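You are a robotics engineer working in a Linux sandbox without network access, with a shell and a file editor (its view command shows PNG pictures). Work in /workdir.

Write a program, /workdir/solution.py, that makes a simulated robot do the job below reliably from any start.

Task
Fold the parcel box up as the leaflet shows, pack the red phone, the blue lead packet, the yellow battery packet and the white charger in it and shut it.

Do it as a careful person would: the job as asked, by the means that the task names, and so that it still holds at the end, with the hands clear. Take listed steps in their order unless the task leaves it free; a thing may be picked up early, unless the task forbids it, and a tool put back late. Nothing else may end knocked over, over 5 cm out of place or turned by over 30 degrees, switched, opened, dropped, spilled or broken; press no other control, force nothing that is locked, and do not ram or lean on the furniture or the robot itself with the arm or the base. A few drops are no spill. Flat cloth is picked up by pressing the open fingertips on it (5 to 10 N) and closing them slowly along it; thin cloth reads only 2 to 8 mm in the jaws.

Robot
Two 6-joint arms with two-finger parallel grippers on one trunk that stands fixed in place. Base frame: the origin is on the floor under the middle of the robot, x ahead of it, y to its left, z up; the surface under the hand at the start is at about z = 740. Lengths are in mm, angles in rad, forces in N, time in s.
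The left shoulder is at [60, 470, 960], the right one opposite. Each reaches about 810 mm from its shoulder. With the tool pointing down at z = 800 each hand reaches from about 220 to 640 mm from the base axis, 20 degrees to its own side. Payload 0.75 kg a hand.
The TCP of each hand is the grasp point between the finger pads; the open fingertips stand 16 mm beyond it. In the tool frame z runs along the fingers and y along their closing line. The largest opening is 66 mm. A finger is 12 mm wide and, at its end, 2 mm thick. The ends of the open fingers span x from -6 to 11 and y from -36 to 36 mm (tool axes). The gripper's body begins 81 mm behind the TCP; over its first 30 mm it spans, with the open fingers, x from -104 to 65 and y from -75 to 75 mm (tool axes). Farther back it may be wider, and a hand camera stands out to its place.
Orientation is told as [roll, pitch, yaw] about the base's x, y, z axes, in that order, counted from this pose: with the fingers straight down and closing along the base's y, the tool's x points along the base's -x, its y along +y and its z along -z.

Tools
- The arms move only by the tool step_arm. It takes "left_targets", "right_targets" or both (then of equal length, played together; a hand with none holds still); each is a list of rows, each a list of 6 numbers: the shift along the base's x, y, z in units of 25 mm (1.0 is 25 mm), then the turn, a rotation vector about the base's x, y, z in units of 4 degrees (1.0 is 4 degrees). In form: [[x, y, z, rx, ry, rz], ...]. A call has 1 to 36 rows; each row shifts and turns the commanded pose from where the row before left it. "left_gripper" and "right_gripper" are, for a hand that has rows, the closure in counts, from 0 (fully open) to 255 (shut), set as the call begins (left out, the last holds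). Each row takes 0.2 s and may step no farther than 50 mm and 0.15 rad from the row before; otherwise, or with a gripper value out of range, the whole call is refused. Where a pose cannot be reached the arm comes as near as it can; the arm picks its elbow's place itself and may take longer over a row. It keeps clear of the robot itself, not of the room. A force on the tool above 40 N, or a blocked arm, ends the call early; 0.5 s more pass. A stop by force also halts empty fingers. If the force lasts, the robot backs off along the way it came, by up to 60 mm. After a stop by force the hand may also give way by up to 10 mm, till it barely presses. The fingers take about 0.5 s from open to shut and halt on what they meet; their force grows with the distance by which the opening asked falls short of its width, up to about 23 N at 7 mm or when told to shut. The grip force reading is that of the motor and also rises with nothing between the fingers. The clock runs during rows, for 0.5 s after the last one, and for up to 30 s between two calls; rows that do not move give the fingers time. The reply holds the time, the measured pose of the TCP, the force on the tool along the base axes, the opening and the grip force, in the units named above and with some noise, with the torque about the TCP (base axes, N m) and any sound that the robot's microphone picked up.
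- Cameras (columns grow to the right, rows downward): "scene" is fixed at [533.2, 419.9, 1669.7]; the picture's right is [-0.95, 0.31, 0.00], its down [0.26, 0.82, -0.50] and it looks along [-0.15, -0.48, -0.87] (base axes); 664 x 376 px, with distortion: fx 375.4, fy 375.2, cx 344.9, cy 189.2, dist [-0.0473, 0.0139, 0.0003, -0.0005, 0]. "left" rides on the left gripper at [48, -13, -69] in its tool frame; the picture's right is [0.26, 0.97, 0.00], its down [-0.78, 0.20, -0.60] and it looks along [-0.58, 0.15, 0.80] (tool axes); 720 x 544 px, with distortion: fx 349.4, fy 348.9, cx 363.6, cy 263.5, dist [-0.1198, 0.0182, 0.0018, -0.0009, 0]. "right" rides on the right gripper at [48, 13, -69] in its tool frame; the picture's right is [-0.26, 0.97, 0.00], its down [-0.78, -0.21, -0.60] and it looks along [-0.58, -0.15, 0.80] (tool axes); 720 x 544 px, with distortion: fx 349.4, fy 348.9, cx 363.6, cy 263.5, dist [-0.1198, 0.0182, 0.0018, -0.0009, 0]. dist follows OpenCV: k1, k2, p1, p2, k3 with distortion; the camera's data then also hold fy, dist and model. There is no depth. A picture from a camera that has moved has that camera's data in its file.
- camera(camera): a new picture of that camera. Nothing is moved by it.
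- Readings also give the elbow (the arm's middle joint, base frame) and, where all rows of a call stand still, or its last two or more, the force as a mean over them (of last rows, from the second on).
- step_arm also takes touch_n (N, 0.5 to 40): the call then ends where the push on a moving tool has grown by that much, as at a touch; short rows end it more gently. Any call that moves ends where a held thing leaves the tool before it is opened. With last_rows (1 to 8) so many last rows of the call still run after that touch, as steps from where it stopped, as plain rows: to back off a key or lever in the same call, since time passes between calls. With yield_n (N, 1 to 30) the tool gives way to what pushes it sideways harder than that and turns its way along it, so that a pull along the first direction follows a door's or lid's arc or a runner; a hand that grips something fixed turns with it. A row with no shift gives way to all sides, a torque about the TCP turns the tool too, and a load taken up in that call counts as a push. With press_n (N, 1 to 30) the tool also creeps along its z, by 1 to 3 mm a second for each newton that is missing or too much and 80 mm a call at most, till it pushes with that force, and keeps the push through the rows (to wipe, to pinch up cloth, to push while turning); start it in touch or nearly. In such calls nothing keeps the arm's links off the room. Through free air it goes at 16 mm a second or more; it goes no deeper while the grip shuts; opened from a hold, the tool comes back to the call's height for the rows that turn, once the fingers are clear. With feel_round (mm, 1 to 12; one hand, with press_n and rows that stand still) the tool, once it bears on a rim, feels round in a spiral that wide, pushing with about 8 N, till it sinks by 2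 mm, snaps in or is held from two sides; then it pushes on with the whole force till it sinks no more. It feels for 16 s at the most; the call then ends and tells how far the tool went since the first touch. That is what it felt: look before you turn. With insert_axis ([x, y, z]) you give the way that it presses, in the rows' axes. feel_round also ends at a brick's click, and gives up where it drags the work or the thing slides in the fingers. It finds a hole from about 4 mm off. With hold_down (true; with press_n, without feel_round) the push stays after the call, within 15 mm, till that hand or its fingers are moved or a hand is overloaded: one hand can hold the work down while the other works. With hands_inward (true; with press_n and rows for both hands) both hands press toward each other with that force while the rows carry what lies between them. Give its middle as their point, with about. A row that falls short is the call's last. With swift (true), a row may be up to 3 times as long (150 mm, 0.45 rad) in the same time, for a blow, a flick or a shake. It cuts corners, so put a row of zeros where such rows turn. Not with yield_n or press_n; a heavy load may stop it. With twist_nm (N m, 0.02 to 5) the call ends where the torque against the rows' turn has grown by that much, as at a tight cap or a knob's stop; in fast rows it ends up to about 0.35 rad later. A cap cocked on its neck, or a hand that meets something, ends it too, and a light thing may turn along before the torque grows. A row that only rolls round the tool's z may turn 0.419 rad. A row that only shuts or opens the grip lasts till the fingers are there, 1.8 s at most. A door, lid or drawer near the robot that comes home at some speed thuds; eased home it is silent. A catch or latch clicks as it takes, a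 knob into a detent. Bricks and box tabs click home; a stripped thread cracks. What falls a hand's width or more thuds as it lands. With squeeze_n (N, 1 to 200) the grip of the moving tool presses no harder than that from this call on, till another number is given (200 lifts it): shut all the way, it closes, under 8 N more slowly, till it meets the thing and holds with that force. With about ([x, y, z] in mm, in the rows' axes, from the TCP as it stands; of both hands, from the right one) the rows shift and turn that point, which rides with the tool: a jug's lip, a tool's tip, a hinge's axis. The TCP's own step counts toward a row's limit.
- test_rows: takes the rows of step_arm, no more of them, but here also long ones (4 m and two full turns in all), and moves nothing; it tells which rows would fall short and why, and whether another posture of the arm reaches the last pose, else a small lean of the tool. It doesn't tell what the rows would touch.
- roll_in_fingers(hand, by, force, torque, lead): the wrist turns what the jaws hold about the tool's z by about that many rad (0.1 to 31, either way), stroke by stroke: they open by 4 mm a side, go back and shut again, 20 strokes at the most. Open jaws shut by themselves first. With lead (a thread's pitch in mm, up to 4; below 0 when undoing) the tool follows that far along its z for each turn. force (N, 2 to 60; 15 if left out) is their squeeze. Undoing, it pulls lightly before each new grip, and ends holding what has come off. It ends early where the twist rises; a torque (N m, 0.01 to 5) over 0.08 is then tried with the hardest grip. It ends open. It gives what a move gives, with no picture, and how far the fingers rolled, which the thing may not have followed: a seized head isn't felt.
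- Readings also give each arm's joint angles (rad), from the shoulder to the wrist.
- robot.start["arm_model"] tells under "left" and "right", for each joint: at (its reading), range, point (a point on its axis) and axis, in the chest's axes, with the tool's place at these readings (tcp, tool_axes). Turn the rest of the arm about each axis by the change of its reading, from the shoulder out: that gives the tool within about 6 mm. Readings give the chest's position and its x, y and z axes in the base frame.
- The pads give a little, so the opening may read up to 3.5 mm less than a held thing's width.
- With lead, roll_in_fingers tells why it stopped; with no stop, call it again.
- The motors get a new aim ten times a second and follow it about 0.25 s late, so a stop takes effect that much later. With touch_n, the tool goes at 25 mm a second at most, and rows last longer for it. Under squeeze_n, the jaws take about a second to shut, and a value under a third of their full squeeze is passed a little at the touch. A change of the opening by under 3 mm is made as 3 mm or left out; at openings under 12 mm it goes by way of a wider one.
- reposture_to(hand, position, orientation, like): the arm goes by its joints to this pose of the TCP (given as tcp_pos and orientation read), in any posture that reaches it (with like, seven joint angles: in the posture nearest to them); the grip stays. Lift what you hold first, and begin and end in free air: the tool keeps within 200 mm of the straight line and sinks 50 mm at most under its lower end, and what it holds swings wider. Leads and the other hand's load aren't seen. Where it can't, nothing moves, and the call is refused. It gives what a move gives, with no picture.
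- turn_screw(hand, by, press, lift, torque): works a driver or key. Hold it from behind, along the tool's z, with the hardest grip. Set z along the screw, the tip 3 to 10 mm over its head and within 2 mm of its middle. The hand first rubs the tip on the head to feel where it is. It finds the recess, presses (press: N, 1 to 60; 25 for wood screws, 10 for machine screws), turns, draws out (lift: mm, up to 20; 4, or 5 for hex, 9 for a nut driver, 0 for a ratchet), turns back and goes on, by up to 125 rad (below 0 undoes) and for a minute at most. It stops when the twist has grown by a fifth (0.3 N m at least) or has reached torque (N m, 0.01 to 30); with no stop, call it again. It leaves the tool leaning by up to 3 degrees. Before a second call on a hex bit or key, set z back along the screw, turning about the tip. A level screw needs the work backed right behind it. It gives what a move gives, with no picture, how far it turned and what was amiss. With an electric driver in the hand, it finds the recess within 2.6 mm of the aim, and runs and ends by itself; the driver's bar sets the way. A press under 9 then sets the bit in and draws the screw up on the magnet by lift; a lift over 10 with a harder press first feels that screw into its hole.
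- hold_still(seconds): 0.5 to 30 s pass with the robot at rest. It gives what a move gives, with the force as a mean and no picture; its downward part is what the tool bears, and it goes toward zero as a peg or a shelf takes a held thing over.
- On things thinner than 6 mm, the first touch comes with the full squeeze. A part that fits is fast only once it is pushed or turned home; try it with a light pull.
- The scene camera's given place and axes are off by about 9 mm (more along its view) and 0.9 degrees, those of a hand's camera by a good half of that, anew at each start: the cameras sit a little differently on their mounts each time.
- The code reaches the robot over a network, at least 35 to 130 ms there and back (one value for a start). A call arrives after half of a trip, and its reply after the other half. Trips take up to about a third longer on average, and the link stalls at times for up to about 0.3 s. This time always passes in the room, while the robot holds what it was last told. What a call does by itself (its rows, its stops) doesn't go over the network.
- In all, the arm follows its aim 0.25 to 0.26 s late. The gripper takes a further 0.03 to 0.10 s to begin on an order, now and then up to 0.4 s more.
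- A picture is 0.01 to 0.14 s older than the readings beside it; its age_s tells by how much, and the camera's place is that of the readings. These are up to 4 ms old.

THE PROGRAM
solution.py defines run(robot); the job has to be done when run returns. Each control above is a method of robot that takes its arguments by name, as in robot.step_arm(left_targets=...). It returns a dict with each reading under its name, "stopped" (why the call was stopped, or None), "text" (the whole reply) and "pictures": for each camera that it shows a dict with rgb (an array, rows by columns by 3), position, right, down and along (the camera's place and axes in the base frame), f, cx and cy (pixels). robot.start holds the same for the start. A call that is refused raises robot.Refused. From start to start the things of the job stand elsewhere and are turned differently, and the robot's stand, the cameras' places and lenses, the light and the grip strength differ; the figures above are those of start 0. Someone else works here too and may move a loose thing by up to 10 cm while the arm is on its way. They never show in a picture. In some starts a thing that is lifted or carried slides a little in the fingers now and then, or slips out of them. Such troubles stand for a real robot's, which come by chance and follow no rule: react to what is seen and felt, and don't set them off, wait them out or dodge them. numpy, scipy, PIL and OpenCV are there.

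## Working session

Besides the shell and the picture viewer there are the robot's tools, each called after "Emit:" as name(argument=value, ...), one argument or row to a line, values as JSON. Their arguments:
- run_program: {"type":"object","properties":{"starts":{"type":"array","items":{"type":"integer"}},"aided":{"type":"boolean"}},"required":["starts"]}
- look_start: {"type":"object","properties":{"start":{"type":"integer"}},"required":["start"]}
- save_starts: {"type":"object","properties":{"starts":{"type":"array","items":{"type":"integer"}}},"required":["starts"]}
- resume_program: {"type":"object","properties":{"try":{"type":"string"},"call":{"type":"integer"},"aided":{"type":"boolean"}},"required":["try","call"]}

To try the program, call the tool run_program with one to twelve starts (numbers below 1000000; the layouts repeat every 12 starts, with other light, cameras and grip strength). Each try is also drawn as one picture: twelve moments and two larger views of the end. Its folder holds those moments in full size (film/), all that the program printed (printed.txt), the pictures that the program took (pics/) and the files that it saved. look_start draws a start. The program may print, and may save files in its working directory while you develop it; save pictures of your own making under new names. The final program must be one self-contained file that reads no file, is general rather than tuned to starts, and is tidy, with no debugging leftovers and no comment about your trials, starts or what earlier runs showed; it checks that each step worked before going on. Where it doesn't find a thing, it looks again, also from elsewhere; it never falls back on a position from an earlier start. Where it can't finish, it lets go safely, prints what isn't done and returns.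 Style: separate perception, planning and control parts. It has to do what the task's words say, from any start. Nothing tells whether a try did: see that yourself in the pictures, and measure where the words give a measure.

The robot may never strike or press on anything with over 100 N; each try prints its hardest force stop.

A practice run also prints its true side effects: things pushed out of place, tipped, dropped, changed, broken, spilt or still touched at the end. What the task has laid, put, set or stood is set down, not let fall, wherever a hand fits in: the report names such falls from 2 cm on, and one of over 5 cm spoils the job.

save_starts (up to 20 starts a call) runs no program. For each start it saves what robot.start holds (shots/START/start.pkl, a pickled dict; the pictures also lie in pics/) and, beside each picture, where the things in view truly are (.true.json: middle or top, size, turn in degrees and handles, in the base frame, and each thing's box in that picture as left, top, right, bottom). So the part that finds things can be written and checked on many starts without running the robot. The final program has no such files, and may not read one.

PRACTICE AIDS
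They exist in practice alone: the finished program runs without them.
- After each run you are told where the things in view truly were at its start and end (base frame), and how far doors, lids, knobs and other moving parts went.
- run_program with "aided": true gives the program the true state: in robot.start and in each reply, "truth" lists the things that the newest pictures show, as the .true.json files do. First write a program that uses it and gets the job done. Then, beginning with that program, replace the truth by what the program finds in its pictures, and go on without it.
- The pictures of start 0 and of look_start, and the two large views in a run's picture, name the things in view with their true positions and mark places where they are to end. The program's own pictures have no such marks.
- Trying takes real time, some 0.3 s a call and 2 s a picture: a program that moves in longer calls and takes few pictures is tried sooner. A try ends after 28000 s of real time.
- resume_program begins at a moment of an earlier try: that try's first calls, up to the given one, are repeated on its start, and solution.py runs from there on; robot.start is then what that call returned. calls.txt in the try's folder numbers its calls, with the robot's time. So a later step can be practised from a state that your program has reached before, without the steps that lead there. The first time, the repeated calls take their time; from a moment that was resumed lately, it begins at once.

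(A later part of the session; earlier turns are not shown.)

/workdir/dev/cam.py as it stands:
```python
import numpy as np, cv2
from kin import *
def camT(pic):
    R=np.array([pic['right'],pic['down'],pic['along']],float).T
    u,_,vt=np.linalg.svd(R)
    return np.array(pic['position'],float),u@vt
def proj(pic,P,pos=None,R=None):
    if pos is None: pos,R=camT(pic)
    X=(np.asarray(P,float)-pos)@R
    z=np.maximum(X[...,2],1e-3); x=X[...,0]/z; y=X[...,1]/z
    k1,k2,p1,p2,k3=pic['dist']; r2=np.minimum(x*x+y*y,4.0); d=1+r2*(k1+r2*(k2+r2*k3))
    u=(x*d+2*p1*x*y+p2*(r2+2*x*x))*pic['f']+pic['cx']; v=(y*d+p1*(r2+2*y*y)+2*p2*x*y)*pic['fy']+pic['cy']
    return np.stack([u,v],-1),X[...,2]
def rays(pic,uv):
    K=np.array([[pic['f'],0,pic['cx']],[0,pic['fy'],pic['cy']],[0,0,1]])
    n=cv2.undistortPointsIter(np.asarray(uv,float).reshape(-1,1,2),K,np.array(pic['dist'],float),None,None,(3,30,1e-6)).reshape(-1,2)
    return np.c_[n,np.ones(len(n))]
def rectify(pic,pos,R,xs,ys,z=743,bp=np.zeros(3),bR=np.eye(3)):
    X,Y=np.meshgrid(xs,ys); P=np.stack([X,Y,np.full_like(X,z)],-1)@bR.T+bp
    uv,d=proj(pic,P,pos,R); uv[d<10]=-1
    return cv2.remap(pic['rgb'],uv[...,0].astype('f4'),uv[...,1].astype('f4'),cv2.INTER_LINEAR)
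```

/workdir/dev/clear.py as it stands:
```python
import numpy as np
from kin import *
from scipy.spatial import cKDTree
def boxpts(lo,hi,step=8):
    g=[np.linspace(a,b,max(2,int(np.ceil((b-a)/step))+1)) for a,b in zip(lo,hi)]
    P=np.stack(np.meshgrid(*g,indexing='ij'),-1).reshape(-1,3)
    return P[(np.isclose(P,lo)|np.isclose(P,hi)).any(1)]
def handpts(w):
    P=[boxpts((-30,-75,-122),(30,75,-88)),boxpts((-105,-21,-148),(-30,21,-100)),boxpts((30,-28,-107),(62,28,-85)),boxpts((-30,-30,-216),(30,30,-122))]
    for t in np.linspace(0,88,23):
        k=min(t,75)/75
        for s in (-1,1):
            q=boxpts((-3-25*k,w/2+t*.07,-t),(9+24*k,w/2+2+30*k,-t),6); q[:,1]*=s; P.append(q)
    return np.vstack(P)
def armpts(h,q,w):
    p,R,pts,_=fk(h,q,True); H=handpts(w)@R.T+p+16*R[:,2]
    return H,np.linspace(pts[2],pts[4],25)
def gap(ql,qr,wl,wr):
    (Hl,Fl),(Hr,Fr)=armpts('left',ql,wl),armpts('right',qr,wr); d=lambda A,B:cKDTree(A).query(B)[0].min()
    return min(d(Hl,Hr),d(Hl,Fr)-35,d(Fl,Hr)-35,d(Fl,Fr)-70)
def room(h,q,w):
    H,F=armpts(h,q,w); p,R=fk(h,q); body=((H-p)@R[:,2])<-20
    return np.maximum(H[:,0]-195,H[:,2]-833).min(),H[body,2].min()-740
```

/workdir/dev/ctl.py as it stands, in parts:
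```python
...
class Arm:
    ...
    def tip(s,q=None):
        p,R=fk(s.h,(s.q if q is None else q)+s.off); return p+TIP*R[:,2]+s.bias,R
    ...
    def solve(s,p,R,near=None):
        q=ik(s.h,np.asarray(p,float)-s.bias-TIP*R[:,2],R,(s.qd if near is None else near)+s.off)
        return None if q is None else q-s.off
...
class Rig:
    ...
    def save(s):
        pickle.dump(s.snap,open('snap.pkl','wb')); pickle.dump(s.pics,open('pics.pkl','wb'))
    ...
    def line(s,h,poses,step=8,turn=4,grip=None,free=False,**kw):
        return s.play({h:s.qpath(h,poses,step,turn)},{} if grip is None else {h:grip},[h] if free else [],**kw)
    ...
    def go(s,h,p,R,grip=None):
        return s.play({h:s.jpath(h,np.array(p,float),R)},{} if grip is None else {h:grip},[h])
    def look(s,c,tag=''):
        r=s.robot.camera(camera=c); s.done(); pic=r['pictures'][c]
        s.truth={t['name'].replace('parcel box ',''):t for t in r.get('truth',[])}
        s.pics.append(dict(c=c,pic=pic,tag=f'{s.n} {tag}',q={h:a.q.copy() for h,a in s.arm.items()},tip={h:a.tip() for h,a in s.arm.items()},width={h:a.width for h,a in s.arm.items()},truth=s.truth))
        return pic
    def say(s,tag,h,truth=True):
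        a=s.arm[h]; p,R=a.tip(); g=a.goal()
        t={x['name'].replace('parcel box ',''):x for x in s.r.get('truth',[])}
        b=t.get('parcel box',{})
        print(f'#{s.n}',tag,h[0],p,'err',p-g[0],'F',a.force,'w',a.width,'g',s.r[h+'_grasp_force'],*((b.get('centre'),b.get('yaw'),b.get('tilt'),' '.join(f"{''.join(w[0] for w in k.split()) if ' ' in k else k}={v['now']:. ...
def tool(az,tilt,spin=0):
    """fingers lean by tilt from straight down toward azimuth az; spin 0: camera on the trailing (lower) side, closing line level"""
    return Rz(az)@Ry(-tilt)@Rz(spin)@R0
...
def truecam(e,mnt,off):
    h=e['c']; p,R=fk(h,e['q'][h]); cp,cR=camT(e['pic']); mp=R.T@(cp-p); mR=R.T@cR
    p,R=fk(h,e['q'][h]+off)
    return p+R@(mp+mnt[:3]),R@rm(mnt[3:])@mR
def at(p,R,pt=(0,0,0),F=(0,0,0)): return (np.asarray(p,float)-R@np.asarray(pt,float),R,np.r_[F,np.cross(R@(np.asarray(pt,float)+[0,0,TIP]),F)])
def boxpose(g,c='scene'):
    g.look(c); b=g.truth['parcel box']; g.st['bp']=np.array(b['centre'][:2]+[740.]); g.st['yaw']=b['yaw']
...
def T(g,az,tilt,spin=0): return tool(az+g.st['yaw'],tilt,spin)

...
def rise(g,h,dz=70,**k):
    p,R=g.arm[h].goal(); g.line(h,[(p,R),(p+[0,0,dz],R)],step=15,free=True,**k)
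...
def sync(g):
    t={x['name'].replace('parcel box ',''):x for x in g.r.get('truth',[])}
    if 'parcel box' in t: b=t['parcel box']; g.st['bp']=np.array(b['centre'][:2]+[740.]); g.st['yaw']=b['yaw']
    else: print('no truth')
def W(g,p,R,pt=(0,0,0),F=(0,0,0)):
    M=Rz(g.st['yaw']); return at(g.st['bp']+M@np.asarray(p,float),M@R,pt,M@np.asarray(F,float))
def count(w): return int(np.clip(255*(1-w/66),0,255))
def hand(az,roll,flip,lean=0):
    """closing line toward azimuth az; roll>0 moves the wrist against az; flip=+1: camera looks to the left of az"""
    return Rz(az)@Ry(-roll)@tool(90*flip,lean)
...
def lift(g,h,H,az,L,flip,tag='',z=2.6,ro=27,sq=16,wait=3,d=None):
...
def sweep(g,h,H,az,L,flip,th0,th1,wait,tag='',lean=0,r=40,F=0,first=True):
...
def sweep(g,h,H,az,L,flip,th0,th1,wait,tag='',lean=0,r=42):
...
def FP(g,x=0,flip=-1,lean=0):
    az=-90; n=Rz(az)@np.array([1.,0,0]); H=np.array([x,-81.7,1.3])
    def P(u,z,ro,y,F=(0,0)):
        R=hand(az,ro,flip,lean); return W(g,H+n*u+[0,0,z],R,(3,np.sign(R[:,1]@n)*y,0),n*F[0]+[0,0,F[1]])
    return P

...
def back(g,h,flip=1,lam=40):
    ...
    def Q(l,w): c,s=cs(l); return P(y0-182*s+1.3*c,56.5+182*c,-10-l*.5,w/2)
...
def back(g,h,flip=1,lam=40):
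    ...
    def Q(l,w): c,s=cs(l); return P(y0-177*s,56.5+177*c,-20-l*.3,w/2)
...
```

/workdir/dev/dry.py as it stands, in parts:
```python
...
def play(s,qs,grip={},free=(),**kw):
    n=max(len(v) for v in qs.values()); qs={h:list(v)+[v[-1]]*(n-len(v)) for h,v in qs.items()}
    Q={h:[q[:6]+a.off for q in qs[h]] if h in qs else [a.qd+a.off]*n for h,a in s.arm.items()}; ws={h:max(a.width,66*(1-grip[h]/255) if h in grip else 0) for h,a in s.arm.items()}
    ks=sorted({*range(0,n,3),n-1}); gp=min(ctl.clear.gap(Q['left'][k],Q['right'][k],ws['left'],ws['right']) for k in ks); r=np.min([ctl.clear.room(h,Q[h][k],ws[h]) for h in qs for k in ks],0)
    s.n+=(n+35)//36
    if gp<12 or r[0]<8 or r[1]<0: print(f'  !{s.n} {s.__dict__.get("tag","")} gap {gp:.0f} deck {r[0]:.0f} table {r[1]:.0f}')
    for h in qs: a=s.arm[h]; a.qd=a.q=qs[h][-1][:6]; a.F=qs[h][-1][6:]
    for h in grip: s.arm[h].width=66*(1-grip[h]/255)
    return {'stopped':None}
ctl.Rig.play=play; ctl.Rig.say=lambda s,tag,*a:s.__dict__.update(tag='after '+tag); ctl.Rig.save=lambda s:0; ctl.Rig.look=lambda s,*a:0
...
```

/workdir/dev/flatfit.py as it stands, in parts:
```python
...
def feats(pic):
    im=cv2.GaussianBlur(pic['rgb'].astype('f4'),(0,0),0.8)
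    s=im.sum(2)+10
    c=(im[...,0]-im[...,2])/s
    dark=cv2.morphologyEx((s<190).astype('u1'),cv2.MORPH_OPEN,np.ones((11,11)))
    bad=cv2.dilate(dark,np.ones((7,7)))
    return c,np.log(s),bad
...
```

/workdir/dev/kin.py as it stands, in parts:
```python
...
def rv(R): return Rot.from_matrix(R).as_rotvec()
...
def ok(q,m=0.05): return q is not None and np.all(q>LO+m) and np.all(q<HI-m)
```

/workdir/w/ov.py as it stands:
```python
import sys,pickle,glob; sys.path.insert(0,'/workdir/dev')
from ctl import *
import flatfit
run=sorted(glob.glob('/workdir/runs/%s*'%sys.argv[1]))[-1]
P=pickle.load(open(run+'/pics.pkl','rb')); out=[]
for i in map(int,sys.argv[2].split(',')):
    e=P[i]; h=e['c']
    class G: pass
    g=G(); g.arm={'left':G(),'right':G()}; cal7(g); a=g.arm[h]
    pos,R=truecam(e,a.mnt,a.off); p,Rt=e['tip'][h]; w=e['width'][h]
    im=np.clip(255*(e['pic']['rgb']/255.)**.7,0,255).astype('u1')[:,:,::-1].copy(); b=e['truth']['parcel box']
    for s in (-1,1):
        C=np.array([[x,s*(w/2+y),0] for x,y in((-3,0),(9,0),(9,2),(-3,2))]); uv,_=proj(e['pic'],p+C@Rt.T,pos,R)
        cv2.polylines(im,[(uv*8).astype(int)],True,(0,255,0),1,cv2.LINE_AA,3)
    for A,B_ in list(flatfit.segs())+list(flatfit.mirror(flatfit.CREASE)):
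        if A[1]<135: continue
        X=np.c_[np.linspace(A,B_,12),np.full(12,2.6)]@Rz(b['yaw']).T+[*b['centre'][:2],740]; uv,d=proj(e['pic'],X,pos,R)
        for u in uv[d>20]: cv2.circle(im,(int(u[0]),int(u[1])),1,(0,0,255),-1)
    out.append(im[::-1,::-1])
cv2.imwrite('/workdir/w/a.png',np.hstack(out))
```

Emit:
resume_program(
  try="034_start7",
  call=203,
  aided=true,
)

```text
start 7: the program ran to its end; ended at 528 s after 21 calls; force stops 0; side effects: px box is still touched; picture: runs/037_start7/film.png
truly, at the start (base frame, mm): parcel box middle [374.0, -13.0, 741.0], turned -173.0 degrees; red phone middle [289.0, 369.0, 748.0], turned -99.0 degrees; parcel box inside top [375.0, -14.0, 743.0], turned -173.0 degrees; blue lead packet middle [414.0, 263.0, 750.0], turned 144.0 degrees; yellow battery packet middle [570.0, 366.0, 748.0], turned 21.0 degrees; white charger middle [302.0, 276.0, 752.0], turned 53.0 degrees; parcel box right side middle [246.0, -28.0, 741.0], turned to 0.0 degrees (shut 90.0, open 0.0); parcel box right front ear middle [233.0, 79.0, 741.0], turned to -0.0 degrees (shut 90.0, open 0.0); parcel box front wall middle [361.0, 96.0, 741.0], turned to -0.0 degrees (shut 90.0, open 0.0); parcel box wall top middle [358.0, 127.0, 741.0], turned to -0.0 degrees (shut 90.0, open 0.0); parcel box right back ear middle [259.0, -135.0, 741.0], turned to 0.0 degrees (shut 90.0, open 0.0); parcel box inner wall middle [354.0, 157.0, 741.0], turned to -0.0 degrees (shut 90.0, open 0.0); parcel box back wall middle [387.0, -121.0, 741.0], turned to -0.0 degrees (shut 90.0, open 0.0); parcel box left side middle [503.0, 3.0, 741.0], turned to 0.0 degrees (shut 90.0, open 0.0); parcel box left front ear middle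 [490.0, 110.0, 741.0], turned to -0.0 degrees (shut 90.0, open 0.0); parcel box right lid wing middle [283.0, -242.0, 741.0], turned to 0.0 degrees (shut 90.0, open 0.0)
truly, at the end (base frame, mm): parcel box middle [379.0, -85.0, 741.0], turned 180.0 degrees; red phone middle [289.0, 369.0, 748.0], turned -99.0 degrees; parcel box inside top [379.0, -86.0, 743.0], turned 180.0 degrees; blue lead packet middle [414.0, 263.0, 750.0], turned 144.0 degrees; white charger middle [302.0, 276.0, 752.0], turned 53.0 degrees; parcel box inner wall middle [379.0, -10.0, 770.0], turned to 95.8 degrees (shut 90.0, open 0.0); parcel box back wall middle [379.0, -187.0, 760.0], turned to 42.3 degrees (shut 90.0, open 0.0); parcel box right side middle [277.0, -84.0, 769.0], turned to 89.8 degrees (shut 90.0, open 0.0); parcel box left side middle [480.0, -85.0, 769.0], turned to 90.5 degrees (shut 90.0, open 0.0); parcel box lid flap middle [379.0, -293.0, 931.0], turned to 19.4 degrees (shut 90.0, open 0.0); parcel box right back ear middle [307.0, -163.0, 769.0], turned to 88.9 degrees (shut 90.0, open 0.0); parcel box left back ear middle [451.0, -164.0, 769.0], turned to 87.9 degrees (shut 90.0, open 0.0); parcel box lid middle [379.0, -247.0, 843.0], turned to 15.9 degrees (shut 90.0, open 0.0); parcel box right lid wing middle [261.0, -249.0, 846.0], turned to 0.3 degrees (shut 90.0, open 0.0); parcel box left lid wing middle [497.0, -249.0, 846.0], turned to 0.2 degrees (shut 90.0, open 0.0); box leaflet middle [733.0, 10.0, 873.0], turned -96.0 degrees
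truly, parts that move: parcel box right side turns from 90 (shut) to 0 (open) degrees: 0 at the start, 0 to 89.8 on the way, 89.8 at the end; parcel box right front ear turns from 90 (shut) to 0 (open) degrees: -0 at the start, -0 to -0 on the way, -0 at the end; parcel box front wall turns from 90 (shut) to 0 (open) degrees: -0 at the start, -0 to -0 on the way, -0 at the end; parcel box wall top turns from 90 (shut) to 0 (open) degrees: -0 at the start, -0 to -0 on the way, -0 at the end; parcel box right back ear turns from 90 (shut) to 0 (open) degrees: 0 at the start, 0 to 90 on the way, 88.9 at the end; parcel box inner wall turns from 90 (shut) to 0 (open) degrees: -0 at the start, -0 to 95.8 on the way, 95.8 at the end; parcel box back wall turns from 90 (shut) to 0 (open) degrees: -0 at the start, -0 to 90.5 on the way, 42.3 at the end; parcel box left side turns from 90 (shut) to 0 (open) degrees: 0 at the start, 0 to 90.6 on the way, 90.5 at the end
#207 flap land r [ 381.  -401.4  742. ] err [-2.  -2.   0.6] F [-0.3 -0.2 31. ] w 66.0 g 0.0 [380.0, -86.0, 741.0] -180.0 0 iw=96 lbe=88 lfe=90 ls=91 rbe=89 rs=90
#208 flap shut r [ 380.9 -396.   742.3] err [-2.1 -0.3  0.8] F [-9.  -1.6 26.8] w 55.4 g 13.9 [380.0, -86.0, 741.0] -180.0 0 iw=96 lbe=88 lfe=90 ls=91 rbe=89 rs=90
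d 8.6
#209 flap top r [ 381.3 -392.3  757.4] err [-1.7 -2.  -0.6] F [-10.   -5.   26.7] w 50.6 g 7.2 [380.0, -86.0, 741.0] -180.0 0 iw=96 lbe=88 lfe=90 ls=91 lf=40 rbe=89 rs=90
#211 flap rel r [ 384.2 -399.8  752.1] err [ 1.2 -0.3  1.5] F [ 7.2  2.3 -3. ] w 65.7 g 0.0 [379.0, -85.0, 741.0] -180.0 0 iw=96 lbe=88 lfe=90 ls=91 lf=17 rbe=89 rs=90
#214 under r [ 382.6 -385.3  765.5] err [-0.4 -0.2  0.4] F [ 6.4 -1.8 -5. ] w 65.8 g 0.3 [379.0, -85.0, 741.0] 180.0 0 iw=96 lbe=88 lfe=90 ls=91 lf=17 rbe=88 rs=90
#215 20 r [ 383.  -366.9  847.8] err [-0.  -0.2  1.3] F [-2.  -0.6 -5.6] w 65.8 g 0.3 [379.0, -85.0, 741.0] 180.0 0 bw=11 iw=96 lbe=88 lfe=90 ls=91 lid=10 lf=20 rbe=88 rs=90
#216 60 r [ 384.4 -255.6  956.4] err [ 1.4 -1.9 -1.5] F [-7.  -3.5 -1.9] w 65.8 g 0.5 [379.0, -85.0, 741.0] 180.0 0 bw=47 iw=96 lbe=88 lfe=90 ls=91 lid=13 lf=22 rbe=88 rs=90
#217 90 r [ 383.6 -138.4  985.9] err [ 0.6 -1.8 -0.4] F [-7.6 -6.9 -3.2] w 65.8 g 0.0 [379.0, -85.0, 741.0] 180.0 0 bw=78 iw=96 lbe=89 lfe=90 ls=91 lid=12 lf=22 rbe=89 rs=90
#219 lid15 r [ 383.9 -107.5  973.9] err [ 0.9 -1.2 -0.6] F [-7.3 -6.6 -1.6] w 33.1 g 0.6 [379.0, -85.0, 741.0] 180.0 0 bw=90 iw=96 lbe=90 lfe=90 ls=91 lid=11 lf=22 rbe=90 rs=90
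#220 lid30 r [384.6 -64.6 959.1] err [ 1.6 -0.4  1.1] F [-4.6 -4.5  0.9] w 33.1 g 0.1 [379.0, -85.0, 741.0] 180.0 0 bw=90 iw=96 lbe=90 lfe=90 ls=91 lid=26 lf=22 rbe=90 rs=90
  !221 gap 9 deck 157 table 214
#221 lid40 r [384.8 -39.7 943.3] err [ 1.8 -0.3  2.2] F [-6.3 -6.9  1.1] w 33.0 g 0.0 [379.0, -85.0, 741.0] 180.0 0 bw=90 iw=96 lbe=90 lfe=90 ls=90 lid=36 lf=22 rbe=90 rs=90
  !222 gap 9 deck 157 table 214
#223 rest r [ 383.1 -278.6 1016.9] err [ 0.1 -0.9  2.1] F [-1.2 -0.5 -6.3] w 33.1 g 0.0 [379.0, -85.0, 741.0] 180.0 0 bw=42 iw=96 lbe=88 lfe=90 ls=90 lid=16 lf=19 rbe=89 rs=90
```

```bash
cd /workdir
python3 - <<'E'
import json,glob
for f in sorted(glob.glob('shots/7/pics/*.true.json'))[-1:]:
    for t in json.load(open(f)) if isinstance(json.load(open(f)),list) else json.load(open(f))['things']:
        if 'box' not in t['name'] or 'leaflet' in t['name']: print({k:v for k,v in t.items()})
E
ls shots/7 shots/7/pics
```

```text
{'name': 'red phone', 'centre': [289.0, 369.0, 748.0], 'size': [49.0, 112.0, 17.0], 'yaw': -99.0, 'tilt': 0, 'foot_top_z': [740.0, 757.0], 'box': [292, 173, 316, 184]}
{'name': 'blue lead packet', 'centre': [414.0, 263.0, 750.0], 'size': [42.0, 85.0, 20.0], 'yaw': 144.0, 'tilt': 0, 'foot_top_z': [740.0, 760.0], 'box': [330, 175, 340, 187]}
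{'name': 'yellow battery packet', 'centre': [570.0, 366.0, 748.0], 'size': [44.0, 66.0, 16.0], 'yaw': 21.0, 'tilt': 0, 'foot_top_z': [740.0, 756.0]}
{'name': 'white charger', 'centre': [302.0, 276.0, 752.0], 'size': [40.0, 52.0, 24.0], 'yaw': 53.0, 'tilt': 0, 'foot_top_z': [740.0, 764.0], 'box': [309, 181, 320, 190]}
shots/7:
pics
start.pkl

shots/7/pics:
000_left.json
000_left.png
000_left.true.json
000_right.json
000_right.png
000_right.true.json
000_scene.json
000_scene.png
000_scene.true.json
```

```bash
cd /workdir; cat >> dev/ctl.py <<'E'
def tow(g,h,C,yaw,lean=15):
    """pinch the front wall and pull the box to C"""
    P=FP(g,lean=0); g.go(h,*P(-3.3,120,0,0)[:2],grip=count(50)); g.line(h,[P(-3.3,70,0,0)],step=12,free=True); g.line(h,[P(-3.3,35,0,0)],step=8,free=True)
    g.line(h,[P(-3.3,35,0,0)]*5,grip=255,squeeze_n=200); g.say('pinched',h)
    g.st['bp']=np.array([*C,740.]); g.st['yaw']=yaw; P=FP(g)
    g.line(h,[P(-3.3,35,0,0)],step=10); g.say('towed',h)
    g.line(h,[P(-3.3,35,0,0)]*3,grip=count(50)); g.line(h,[P(-3.3,110,0,0)],step=15,free=True); g.say('free',h)
def pack(g,h,it,xy,lean=14):
    a=g.arm[h]; c=np.array([*it['centre'][:2],740.]); w,l,ht=it['size']; zt=ht/2-2; best=None
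    for az in (it['yaw']+90,it['yaw']-90):
        for sp in (0,180):
            R=tool(az,lean,sp); q=a.solve(c+[0,0,zt],R); q2=a.solve(*W(g,[*xy,zt],tool(90,lean,sp))[:2])
            if ok(q,.1) and ok(q2,.05):
                s=np.abs(q-q2)[3:].sum()+sp/90
                if best is None or s<best[0]: best=(s,R,sp)
    _,R,sp=best; pt=(3,0,0)
    g.go(h,*at(c+[0,0,130],R,pt)[:2],grip=0); g.line(h,[at(c+[0,0,40],R,pt)],step=14,free=True); g.line(h,[at(c+[0,0,zt],R,pt)],step=8)
    g.line(h,[at(c+[0,0,zt],R,pt)]*5,grip=255,squeeze_n=200); g.say('grip',h,False)
    g.line(h,[at(c+[0,0,110],R,pt)],step=12); Q=lambda z:W(g,[*xy,z+zt+2.6],tool(90,lean,sp),pt)
    g.go(h,*Q(100)[:2]); g.line(h,[Q(35)],step=12,free=True); g.line(h,[Q(-2)],step=5); g.say('down',h,False)
    g.line(h,[Q(-1)]*2,grip=count(w+6)); g.line(h,[Q(100)],step=12,free=True)
    for t in g.r['truth']:
        if t['name']==it['name']: print(t['name'],Rz(-g.st['yaw'])@(np.array(t['centre'])-g.st['bp']),t['yaw'],t['tilt'],'want',xy)
E
cat > solution.py <<'E'
import sys; sys.path.insert(0,'/workdir/dev')
from ctl import *
IT=[({'name': 'blue lead packet', 'centre': [414.0, 263.0, 750.0], 'size': [42.0, 85.0, 20.0], 'yaw': 144.0},(-3,5)),
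({'name': 'red phone', 'centre': [289.0, 369.0, 748.0], 'size': [49.0, 112.0, 17.0], 'yaw': -99.0},(52,5)),
({'name': 'yellow battery packet', 'centre': [570.0, 366.0, 748.0], 'size': [44.0, 66.0, 16.0], 'yaw': 21.0},(-55,37)),
({'name': 'white charger', 'centre': [302.0, 276.0, 752.0], 'size': [40.0, 52.0, 24.0], 'yaw': 53.0},(-55,-28))]
def run(robot):
    g=Rig(robot,('037_start7',224)); h='left'; r='right'
    try:
        g.arm[r].bias=np.array([-3.,0,0])
        boxpose(g,'left'); g.go(r,[380,-400,1020],hand(-90,0,1)); rise(g,h,100)
        tow(g,h,(350,-20),180); sync(g)
        for it,xy in IT: pack(g,h,it,xy)
        g.look(h); tow(g,h,(405,100),180); g.look(h)
    finally: g.save()
E
sed -i "s/return {'stopped':None}/s.r={'stopped':None,'truth':[]}; return s.r/" dev/dry.py; python3 dev/dry.py 379 -85 -180
```

```text
  !246 after down gap 658 deck 8 table 41
  !247 after down gap 667 deck 8 table 41
dry ok
```

Emit:
resume_program(
  try="037_start7",
  call=224,
  aided=true,
)

```text
start 7: the program ran to its end; ended at 663 s after 59 calls; force stops 0; side effects: none; picture: runs/038_start7/film.png
truly, at the start (base frame, mm): parcel box middle [374.0, -13.0, 741.0], turned -173.0 degrees; red phone middle [289.0, 369.0, 748.0], turned -99.0 degrees; parcel box inside top [375.0, -14.0, 743.0], turned -173.0 degrees; blue lead packet middle [414.0, 263.0, 750.0], turned 144.0 degrees; yellow battery packet middle [570.0, 366.0, 748.0], turned 21.0 degrees; white charger middle [302.0, 276.0, 752.0], turned 53.0 degrees; parcel box right side middle [246.0, -28.0, 741.0], turned to 0.0 degrees (shut 90.0, open 0.0); parcel box right front ear middle [233.0, 79.0, 741.0], turned to -0.0 degrees (shut 90.0, open 0.0); parcel box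 front wall middle [361.0, 96.0, 741.0], turned to -0.0 degrees (shut 90.0, open 0.0); parcel box wall top middle [358.0, 127.0, 741.0], turned to -0.0 degrees (shut 90.0, open 0.0); parcel box right back ear middle [259.0, -135.0, 741.0], turned to 0.0 degrees (shut 90.0, open 0.0); parcel box inner wall middle [354.0, 157.0, 741.0], turned to -0.0 degrees (shut 90.0, open 0.0); parcel box back wall middle [387.0, -121.0, 741.0], turned to -0.0 degrees (shut 90.0, open 0.0); parcel box left side middle [503.0, 3.0, 741.0], turned to 0.0 degrees (shut 90.0, open 0.0); parcel box left front ear middle [490.0, 110.0, 741.0], turned to -0.0 degrees (shut 90.0, open 0.0); parcel box right lid wing middle [283.0, -242.0, 741.0], turned to 0.0 degrees (shut 90.0, open 0.0)
truly, at the end (base frame, mm): parcel box middle [406.0, 95.0, 741.0], turned 180.0 degrees; red phone middle [354.0, 87.0, 751.0], turned 179.0 degrees; parcel box inside top [406.0, 93.0, 743.0], turned 180.0 degrees; blue lead packet middle [406.0, 86.0, 753.0], turned 179.0 degrees; yellow battery packet middle [461.0, 55.0, 751.0], turned 0.0 degrees; white charger middle [460.0, 121.0, 755.0], turned -1.0 degrees; parcel box wall top middle [406.0, 173.0, 797.0], turned to 79.2 degrees (shut 90.0, open 0.0); parcel box inner wall middle [406.0, 170.0, 771.0], turned to 100.0 degrees (shut 90.0, open 0.0); parcel box front wall middle [406.0, 177.0, 769.0], turned to 89.6 degrees (shut 90.0, open 0.0); parcel box left side middle [508.0, 94.0, 769.0], turned to 88.7 degrees (shut 90.0, open 0.0); parcel box right side middle [304.0, 95.0, 769.0], turned to 88.7 degrees (shut 90.0, open 0.0); parcel box left back ear middle [478.0, 15.0, 770.0], turned to 87.6 degrees (shut 90.0, open 0.0); parcel box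 back wall middle [405.0, -8.0, 759.0], turned to 40.0 degrees (shut 90.0, open 0.0); parcel box lid middle [405.0, -73.0, 840.0], turned to 14.9 degrees (shut 90.0, open 0.0); parcel box left lid wing middle [523.0, -76.0, 842.0], turned to 0.2 degrees (shut 90.0, open 0.0); parcel box lid flap middle [405.0, -123.0, 924.0], turned to 19.4 degrees (shut 90.0, open 0.0)
truly, parts that move: parcel box right side turns from 90 (shut) to 0 (open) degrees: 0 at the start, 0 to 89.8 on the way, 88.7 at the end; parcel box right front ear turns from 90 (shut) to 0 (open) degrees: -0 at the start, -0 to -0 on the way, -0 at the end; parcel box front wall turns from 90 (shut) to 0 (open) degrees: -0 at the start, -0 to 89.7 on the way, 89.6 at the end; parcel box wall top turns from 90 (shut) to 0 (open) degrees: -0 at the start, -0 to 81 on the way, 79.2 at the end; parcel box right back ear turns from 90 (shut) to 0 (open) degrees: 0 at the start, 0 to 90 on the way, 88.5 at the end; parcel box inner wall turns from 90 (shut) to 0 (open) degrees: -0 at the start, -0 to 100 on the way, 100 at the end; parcel box back wall turns from 90 (shut) to 0 (open) degrees: -0 at the start, -0 to 90.5 on the way, 40 at the end; parcel box left side turns from 90 (shut) to 0 (open) degrees: 0 at the start, 0 to 90.6 on the way, 88.7 at the end
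#231 pinched l [381.3  -5.1 771.8] err [-0.7  1.5 -4.5] F [ 5.1 -6.4  8.2] w 8.5 g 28.9 [380.0, -87.0, 741.0] 180.0 0 bw=42 iw=97 lbe=88 lfe=90 ls=90 lid=16 lf=19 rbe=89 rs=90
#232 towed l [353.7  59.  774.2] err [ 0.7  0.6 -2.1] F [ 6.  -8.9 -3.2] w 8.5 g 29.0 [353.0, -23.0, 743.0] -180.0 1 bw=41 iw=98 lbe=88 lfe=90 ls=90 lid=16 lf=19 rbe=89 rs=90
#234 free l [354.5  59.  850.9] err [ 1.5  0.6 -0.4] F [-0.2 -1.2 -4.9] w 50.4 g 0.1 [353.0, -23.0, 741.0] -180.0 0 bw=41 iw=98 lbe=88 lfe=90 ls=90 lid=16 lf=19 rbe=89 rs=90
#238 grip l [411.3 261.9 746.8] err [-1.   1.3 -1.9] F [ 3.3 -0.6  8.6] w 40.2 g 28.5
#242 down l [355.5 -32.3 753.6] err [-0.5 -1.4  4.3] F [-0.9  3.   7.3] w 40.2 g 29.5
blue lead packet [-4.  9. 13.] -180.0 0 want (-3, 5)
  !247 gap 658 deck 8 table 41
  !248 gap 667 deck 8 table 41
#248 grip l [288.4 370.4 744.4] err [-3.5  1.8 -2.8] F [0.1 0.9 4.4] w 48.2 g 28.8
#252 down l [299.8 -31.4 748.5] err [-1.2 -0.5  0.7] F [ 0.7 -0.1  5.1] w 48.2 g 28.4
red phone [54.  9. 11.] -180.0 0 want (52, 5)
#258 grip l [570.2 363.1 745.1] err [-0.8 -0.1 -1.6] F [ 0.3 -0.2  6.6] w 42.9 g 28.9
#262 down l [407.7 -66.4 757.3] err [-0.3 -3.5  9.9] F [-5.9  6.9  9.8] w 42.9 g 28.8
#268 grip l [303.5 276.3 748.9] err [-0.9  2.  -1.9] F [0.5 1.3 5.7] w 38.9 g 28.5
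#272 down l [406.8   0.5 752.5] err [-1.2 -1.6  1.2] F [-0.3  0.2  5.7] w 38.9 g 29.1
white charger [-56. -25.  15.] -1.0 0 want (-55, -28)
#279 pinched l [356.1  55.3 775.1] err [ 0.1 -0.1 -1.2] F [0.9 0.  6.4] w 8.5 g 29.1 [355.0, -27.0, 741.0] 180.0 0 bw=40 fw=90 iw=100 lbe=88 lfe=90 ls=89 lf=19 rbe=88 rs=89 wt=81
#280 towed l [407.1 177.3 776. ] err [-0.9 -1.1 -0.3] F [ 6.9 -6.8 -5. ] w 8.5 g 29.4 [406.0, 95.0, 742.0] 180.0 0 bw=40 fw=90 iw=100 lbe=88 lfe=90 ls=89 lid=15 rbe=88 rs=89 wt=80
#282 free l [409.4 178.4 851.6] err [1.4 0.  0.3] F [ 0.8 -1.  -4.9] w 50.3 g 0.1 [406.0, 95.0, 741.0] 180.0 0 bw=40 fw=90 iw=100 lbe=88 lfe=90 ls=89 lid=15 rbe=88 rs=89 wt=79
```

```bash
cd /workdir
cat >> dev/ctl.py <<'E'
def local(g,h,ymin=137):
    import flatfit
    a=g.arm[h]; pic=g.look(h,'local')
    if not pic: return
    sync(g); e=g.pics[-1]; pos,R=truecam(e,a.mnt,a.off); M=Rz(g.st['yaw']); p0,R0_=M.T@(pos-g.st['bp']),M.T@R
    S=flatfit.segs; flatfit.segs=lambda:np.array([s for s in S() if s[:,1].min()>ymin and not any(k*s[:,0].min()>97 and k*s[:,0].max()>97 for k in g.st.get('up',()))])
    p1,R1,d=flatfit.fit(pic,p0,R0_,flatfit.feats(pic),(50,30,20,12,8,5,4)); flatfit.segs=S
    t=M.T@(a.tip()[0]-a.bias-g.st['bp']); t1=p1+R1@R0_.T@(t-p0); a.bias=M@(t1-t)
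    print('local',h,a.bias,'rot',np.degrees(M@rv(R1@R0_.T)),len(d['px']),'%.2f'%np.median(np.abs(d['px'])),np.sqrt(np.diag(d['cov']))[:3])
def over(g,h,H,az,L,flip,th0,th1,wait,tag=''):
    sweep(g,h,H,az,L,flip,th0,th1,wait,tag,r=L-11)
E
cat > solution.py <<'E'
import sys; sys.path.insert(0,'/workdir/dev')
from ctl import *
def run(robot):
    g=Rig(robot,('038_start7',283)); h='left'; r='right'
    try:
        boxpose(g,'left'); R=tool(90,30); Q=lambda y,z,F=0:W(g,[0,y,z],R,(3,0,0),(0,0,-F))
        g.go(h,*Q(110,110)[:2],grip=0); g.line(h,[Q(128,72)],free=True)
        g.line(h,[Q(137,62),Q(157.5,36),Q(166,8),Q(166,5.6),Q(166,5.6,20)],step=6); g.say('flat',h)
        g.go(r,*W(g,[120,252,60],hand(0,-2,1))[:2],grip=0); local(g,r)
        lift(g,r,(98,252),0,47.5,1,'wing',d=10,ro=32); over(g,r,(98,252),0,47.5,1,17,170,6,'wing')
        g.look(r)
    finally: g.save()
E
python3 dev/dry.py 406 95 180
```

```text
d 0.8
  !296 after wing rel gap 4 deck 24 table 41
  !300 after wing th 170 r 37 F [0. 0.] gap 4 deck 64 table 44
dry ok
```

```bash
cd /workdir; sed -i 's/R=tool(90,30); Q=lambda y,z,F=0:W(g,\[0,y,z\]/R=tool(90,33); Q=lambda y,z,F=0:W(g,[-8,y,z]/; s/(98,252)/(98,255)/g; s/166,/164,/g' solution.py; python3 dev/dry.py 406 95 180
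```

```text
d 0.8
  !296 after wing rel gap 6 deck 24 table 41
  !300 after wing th 170 r 37 F [0. 0.] gap 6 deck 64 table 48
dry ok
```

Emit:
resume_program(
  try="038_start7",
  call=283,
  aided=true,
)

```text
start 7: the program ran to its end; ended at 709 s after 20 calls; force stops 0; side effects: px box lid is still touched; picture: runs/039_start7/film.png
truly, at the start (base frame, mm): parcel box middle [374.0, -13.0, 741.0], turned -173.0 degrees; red phone middle [289.0, 369.0, 748.0], turned -99.0 degrees; parcel box inside top [375.0, -14.0, 743.0], turned -173.0 degrees; blue lead packet middle [414.0, 263.0, 750.0], turned 144.0 degrees; yellow battery packet middle [570.0, 366.0, 748.0], turned 21.0 degrees; white charger middle [302.0, 276.0, 752.0], turned 53.0 degrees; parcel box right side middle [246.0, -28.0, 741.0], turned to 0.0 degrees (shut 90.0, open 0.0); parcel box right front ear middle [233.0, 79.0, 741.0], turned to -0.0 degrees (shut 90.0, open 0.0); parcel box front wall middle [361.0, 96.0, 741.0], turned to -0.0 degrees (shut 90.0, open 0.0); parcel box wall top middle [358.0, 127.0, 741.0], turned to -0.0 degrees (shut 90.0, open 0.0); parcel box right back ear middle [259.0, -135.0, 741.0], turned to 0.0 degrees (shut 90.0, open 0.0); parcel box inner wall middle [354.0, 157.0, 741.0], turned to -0.0 degrees (shut 90.0, open 0.0); parcel box back wall middle [387.0, -121.0, 741.0], turned to -0.0 degrees (shut 90.0, open 0.0); parcel box left side middle [503.0, 3.0, 741.0], turned to 0.0 degrees (shut 90.0, open 0.0); parcel box left front ear middle [490.0, 110.0, 741.0], turned to -0.0 degrees (shut 90.0, open 0.0); parcel box right lid wing middle [283.0, -242.0, 741.0], turned to 0.0 degrees (shut 90.0, open 0.0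)
truly, at the end (base frame, mm): parcel box middle [406.0, 96.0, 741.0], turned 180.0 degrees; red phone middle [354.0, 89.0, 751.0], turned 180.0 degrees; parcel box inside top [406.0, 95.0, 743.0], turned 180.0 degrees; blue lead packet middle [403.0, 89.0, 753.0], turned 175.0 degrees; yellow battery packet middle [459.0, 58.0, 751.0], turned 1.0 degrees; white charger middle [459.0, 123.0, 755.0], turned 1.0 degrees; parcel box lid middle [405.0, -117.0, 741.0], turned to 0.1 degrees (shut 90.0, open 0.0); parcel box back wall middle [406.0, -13.0, 741.0], turned to -0.1 degrees (shut 90.0, open 0.0); parcel box left back ear middle [479.0, 17.0, 770.0], turned to 87.6 degrees (shut 90.0, open 0.0); parcel box right lid wing middle [287.0, -120.0, 742.0], turned to 0.4 degrees (shut 90.0, open 0.0); parcel box right back ear middle [333.0, 18.0, 770.0], turned to 88.6 degrees (shut 90.0, open 0.0); parcel box left lid wing middle [524.0, -121.0, 742.0], turned to 0.2 degrees (shut 90.0, open 0.0); parcel box lid flap middle [405.0, -215.0, 749.0], turned to 19.1 degrees (shut 90.0, open 0.0); parcel box left side middle [508.0, 96.0, 769.0], turned to 88.7 degrees (shut 90.0, open 0.0); parcel box right side middle [304.0, 97.0, 769.0], turned to 88.7 degrees (shut 90.0, open 0.0); parcel box inner wall middle [407.0, 171.0, 771.0], turned to 100.2 degrees (shut 90.0, open 0.0)
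truly, parts that move: parcel box right side turns from 90 (shut) to 0 (open) degrees: 0 at the start, 0 to 89.8 on the way, 88.7 at the end; parcel box right front ear turns from 90 (shut) to 0 (open) degrees: -0 at the start, -0 to -0 on the way, -0 at the end; parcel box front wall turns from 90 (shut) to 0 (open) degrees: -0 at the start, -0 to 89.6 on the way, 89.6 at the end; parcel box wall top turns from 90 (shut) to 0 (open) degrees: -0 at the start, -0 to 79 on the way, 79 at the end; parcel box right back ear turns from 90 (shut) to 0 (open) degrees: 0 at the start, 0 to 88.9 on the way, 88.6 at the end; parcel box inner wall turns from 90 (shut) to 0 (open) degrees: -0 at the start, -0 to 100.2 on the way, 100.2 at the end; parcel box back wall turns from 90 (shut) to 0 (open) degrees: -0 at the start, -0.1 to 42.3 on the way, -0.1 at the end; parcel box left side turns from 90 (shut) to 0 (open) degrees: 0 at the start, 0 to 90.5 on the way, 88.7 at the end
#287 flat l [416.3 -71.7 747.2] err [ 1.3 -0.2 -0. ] F [ 5.  -5.9 19.6] w 66.0 g 0.1 [407.0, 96.0, 741.0] 180.0 0 iw=100 lbe=88 ls=89 lf=19 rbe=89 rs=89
local right [  4.  -12.9  -3. ] rot [ 5.   6.6 -1.6] 41 0.08 [3.1 2.9 1.8]
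#292 wing land r [ 283.4 -165.8  737.6] err [-2.6 -3.8 -3.9] F [ 4.2  4.2 20.5] w 66.0 g 0.1 [407.0, 96.0, 742.0] 180.0 0 iw=100 lbe=88 ls=89 lf=19 rs=89 wt=79
#293 wing shut r [ 291.3 -166.1  737.9] err [ 1.  -4.1 -3.7] F [ 0.  -4.3 16.2] w 48.6 g 1.9 [406.0, 96.0, 742.0] 180.0 0 iw=100 lbe=88 ls=89 lf=19 rs=89 wt=79
d 2.8
#294 wing top r [ 296.5 -165.2  751.4] err [-1.6 -3.2 -4.8] F [-6.3 -6.3 19.4] w 44.9 g 0.1 [406.0, 96.0, 742.0] 180.0 0 iw=100 lbe=88 ls=89 lf=19 rs=89 wt=79
#296 wing rel r [ 285.9 -162.9  751.8] err [-0.1 -0.9  1.2] F [ 4.9  6.6 -3.7] w 65.9 g 0.1 [406.0, 96.0, 742.0] 180.0 0 iw=100 lbe=88 ls=89 lf=19 rs=89 wt=79
  !298 gap 7 deck 18 table 47
#298 wing th 170 r 36 F [0. 0.] r [ 376.9 -162.6  750. ] err [-0.8 -0.6 -0.1] F [-5.1 -5.1  2.8] w 65.9 g 0.0 [406.0, 96.0, 741.0] 180.0 0 iw=100 lbe=88 ls=89 lf=19 rs=89 wt=79
#299 wing th 172 r 36 F [0. 0.] r [ 377.5 -162.2  749.1] err [-0.2 -0.2 -1. ] F [-4.8 -5.1  2.9] w 65.9 g 0.0 [406.0, 96.0, 741.0] 180.0 0 iw=100 lbe=88 ls=89 lf=19 rs=89 wt=79
#300 wing th 172 r 37 F [0. 0.] r [ 378.1 -161.8  749.2] err [ 0.4  0.2 -0.9] F [-3.9 -3.5  3.1] w 65.9 g 0.1 [406.0, 96.0, 741.0] 180.0 0 iw=100 lbe=88 ls=89 lf=19 rs=89 wt=79
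#301 wing th 172 r 37 F [0. 0.] r [ 378.5 -161.9  749.1] err [ 0.8  0.1 -1. ] F [-3.  -3.1  1.8] w 65.9 g 0.1 [406.0, 96.0, 741.0] 180.0 0 iw=100 lbe=88 ls=89 lf=19 rs=89 wt=79
  !302 gap 10 deck 60 table 51
#302 wing rest r [ 326.5 -162.8  815.4] err [-0.5 -0.8  0.5] F [ 5.4  6.1 -3.5] w 65.9 g 0.0 [406.0, 96.0, 741.0] 180.0 0 iw=100 lbe=88 ls=89 lf=19 rs=89 wt=79
```

```bash
cd /workdir; python3 w/ov.py 039 1,2
```

```text
(no output)
```

View /workdir/w/a.png

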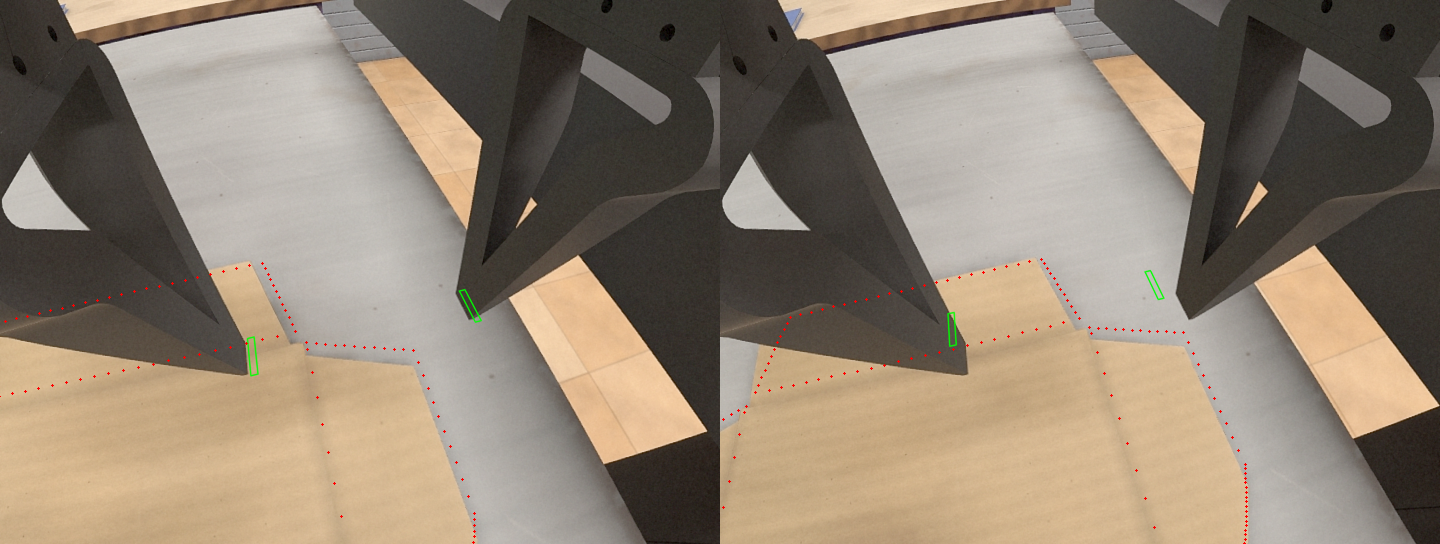

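```bash
cd /workdir; cat > solution.py <<'E'
import sys; sys.path.insert(0,'/workdir/dev')
from ctl import *
def run(robot):
    g=Rig(robot,('039_start7',287)); h='left'; r='right'
    try:
        boxpose(g,'left'); g.arm[r].bias=np.array([-2.,-4,0])
        lift(g,r,(98,255),0,47.5,1,'wing',d=10,ro=32); over(g,r,(98,255),0,47.5,1,17,170,6,'wing')
        rise(g,r,40); rise(g,h,8); R=tool(90,33); Q=lambda y,z,F=0:W(g,[8,y,z],R,(3,0,0),(0,0,-F)); g.line(h,[Q(164,13),Q(164,5.6),Q(164,5.6,20)],step=6); g.say('flat',h)
        g.arm[r].bias=np.array([-4.,0,0])
        lift(g,r,(-98,255),180,47.5,-1,'wing2',d=10,ro=32); over(g,r,(-98,255),180,47.5,-1,17,170,6,'wing2')
        g.look(r)
    finally: g.save()
E
python3 dev/dry.py 406 95 180
```

```text
d 0.8
  !296 after wing rel gap 7 deck 23 table 41
  !300 after wing th 170 r 37 F [0. 0.] gap 7 deck 63 table 44
  !304 after flat gap 3 deck 91 table 111
d 0.8
  !312 after wing2 rel gap 12 deck 172 table 45
  !316 after wing2 th 170 r 37 F [0. 0.] gap 12 deck 172 table 48
dry ok
```

Emit:
resume_program(
  try="039_start7",
  call=287,
  aided=true,
)

```text
start 7: the program crashed; ended at 674 s after 1 calls; force stops 0; side effects: px box lid is still touched; picture: runs/040_start7/film.png
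truly, at the start (base frame, mm): parcel box middle [374.0, -13.0, 741.0], turned -173.0 degrees; red phone middle [289.0, 369.0, 748.0], turned -99.0 degrees; parcel box inside top [375.0, -14.0, 743.0], turned -173.0 degrees; blue lead packet middle [414.0, 263.0, 750.0], turned 144.0 degrees; yellow battery packet middle [570.0, 366.0, 748.0], turned 21.0 degrees; white charger middle [302.0, 276.0, 752.0], turned 53.0 degrees; parcel box right side middle [246.0, -28.0, 741.0], turned to 0.0 degrees (shut 90.0, open 0.0); parcel box right front ear middle [233.0, 79.0, 741.0], turned to -0.0 degrees (shut 90.0, open 0.0); parcel box front wall middle [361.0, 96.0, 741.0], turned to -0.0 degrees (shut 90.0, open 0.0); parcel box wall top middle [358.0, 127.0, 741.0], turned to -0.0 degrees (shut 90.0, open 0.0); parcel box right back ear middle [259.0, -135.0, 741.0], turned to 0.0 degrees (shut 90.0, open 0.0); parcel box inner wall middle [354.0, 157.0, 741.0], turned to -0.0 degrees (shut 90.0, open 0.0); parcel box back wall middle [387.0, -121.0, 741.0], turned to -0.0 degrees (shut 90.0, open 0.0); parcel box left side middle [503.0, 3.0, 741.0], turned to 0.0 degrees (shut 90.0, open 0.0); parcel box left front ear middle [490.0, 110.0, 741.0], turned to -0.0 degrees (shut 90.0, open 0.0); parcel box right lid wing middle [283.0, -242.0, 741.0], turned to 0.0 degrees (shut 90.0, open 0.0)
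truly, at the end (base frame, mm): parcel box middle [407.0, 96.0, 741.0], turned 180.0 degrees; yellow battery packet middle [459.0, 57.0, 751.0], turned 1.0 degrees; white charger middle [460.0, 123.0, 755.0], turned 1.0 degrees; parcel box lid middle [406.0, -117.0, 741.0], turned to 0.1 degrees (shut 90.0, open 0.0); parcel box back wall middle [406.0, -13.0, 741.0], turned to -0.1 degrees (shut 90.0, open 0.0); parcel box left back ear middle [479.0, 16.0, 770.0], turned to 87.6 degrees (shut 90.0, open 0.0); parcel box left lid wing middle [524.0, -121.0, 742.0], turned to 0.2 degrees (shut 90.0, open 0.0); parcel box right lid wing middle [288.0, -121.0, 742.0], turned to 0.3 degrees (shut 90.0, open 0.0); parcel box lid flap middle [406.0, -216.0, 749.0], turned to 19.2 degrees (shut 90.0, open 0.0); parcel box right side middle [304.0, 96.0, 769.0], turned to 88.7 degrees (shut 90.0, open 0.0); parcel box inner wall middle [407.0, 171.0, 771.0], turned to 100.1 degrees (shut 90.0, open 0.0); box leaflet middle [733.0, 10.0, 873.0], turned -96.0 degrees
truly, parts that move: parcel box right side turns from 90 (shut) to 0 (open) degrees: 0 at the start, 0 to 88.7 on the way, 88.7 at the end; parcel box right front ear turns from 90 (shut) to 0 (open) degrees: -0 at the start, -0 to -0 on the way, -0 at the end; parcel box front wall turns from 90 (shut) to 0 (open) degrees: -0 at the start, -0 to 89.6 on the way, 89.6 at the end; parcel box wall top turns from 90 (shut) to 0 (open) degrees: -0 at the start, -0 to 79 on the way, 79 at the end; parcel box right back ear turns from 90 (shut) to 0 (open) degrees: 0 at the start, 0 to 0 on the way, 0 at the end; parcel box inner wall turns from 90 (shut) to 0 (open) degrees: -0 at the start, -0 to 100.1 on the way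, 100.1 at the end; parcel box back wall turns from 90 (shut) to 0 (open) degrees: -0 at the start, -0.1 to 40 on the way, -0.1 at the end; parcel box left side turns from 90 (shut) to 0 (open) degrees: 0 at the start, 0 to 88.7 on the way, 88.7 at the end
Traceback (most recent call last):
  File "solution.py", line 6, in run
    boxpose(g,'left'); g.arm[r].bias=np.array([-2.,-4,0])
    ~~~~~~~^^^^^^^^^^
  File "/workdir/dev/ctl.py", line 137, in boxpose
    g.look(c); b=g.truth['parcel box']; g.st['bp']=np.array(b['centre'][:2]+[740.]); g.st['yaw']=b['yaw']
                 ~~~~~~~^^^^^^^^^^^^^^
KeyError: 'parcel box'
```

```bash
cd /workdir; cat >> dev/ctl.py <<'E'
def boxpose(g,c='scene'):
    g.look(c); sync(g)
E
python3 dev/dry.py 406 95 180 | tail -1
```

```text
dry ok
```

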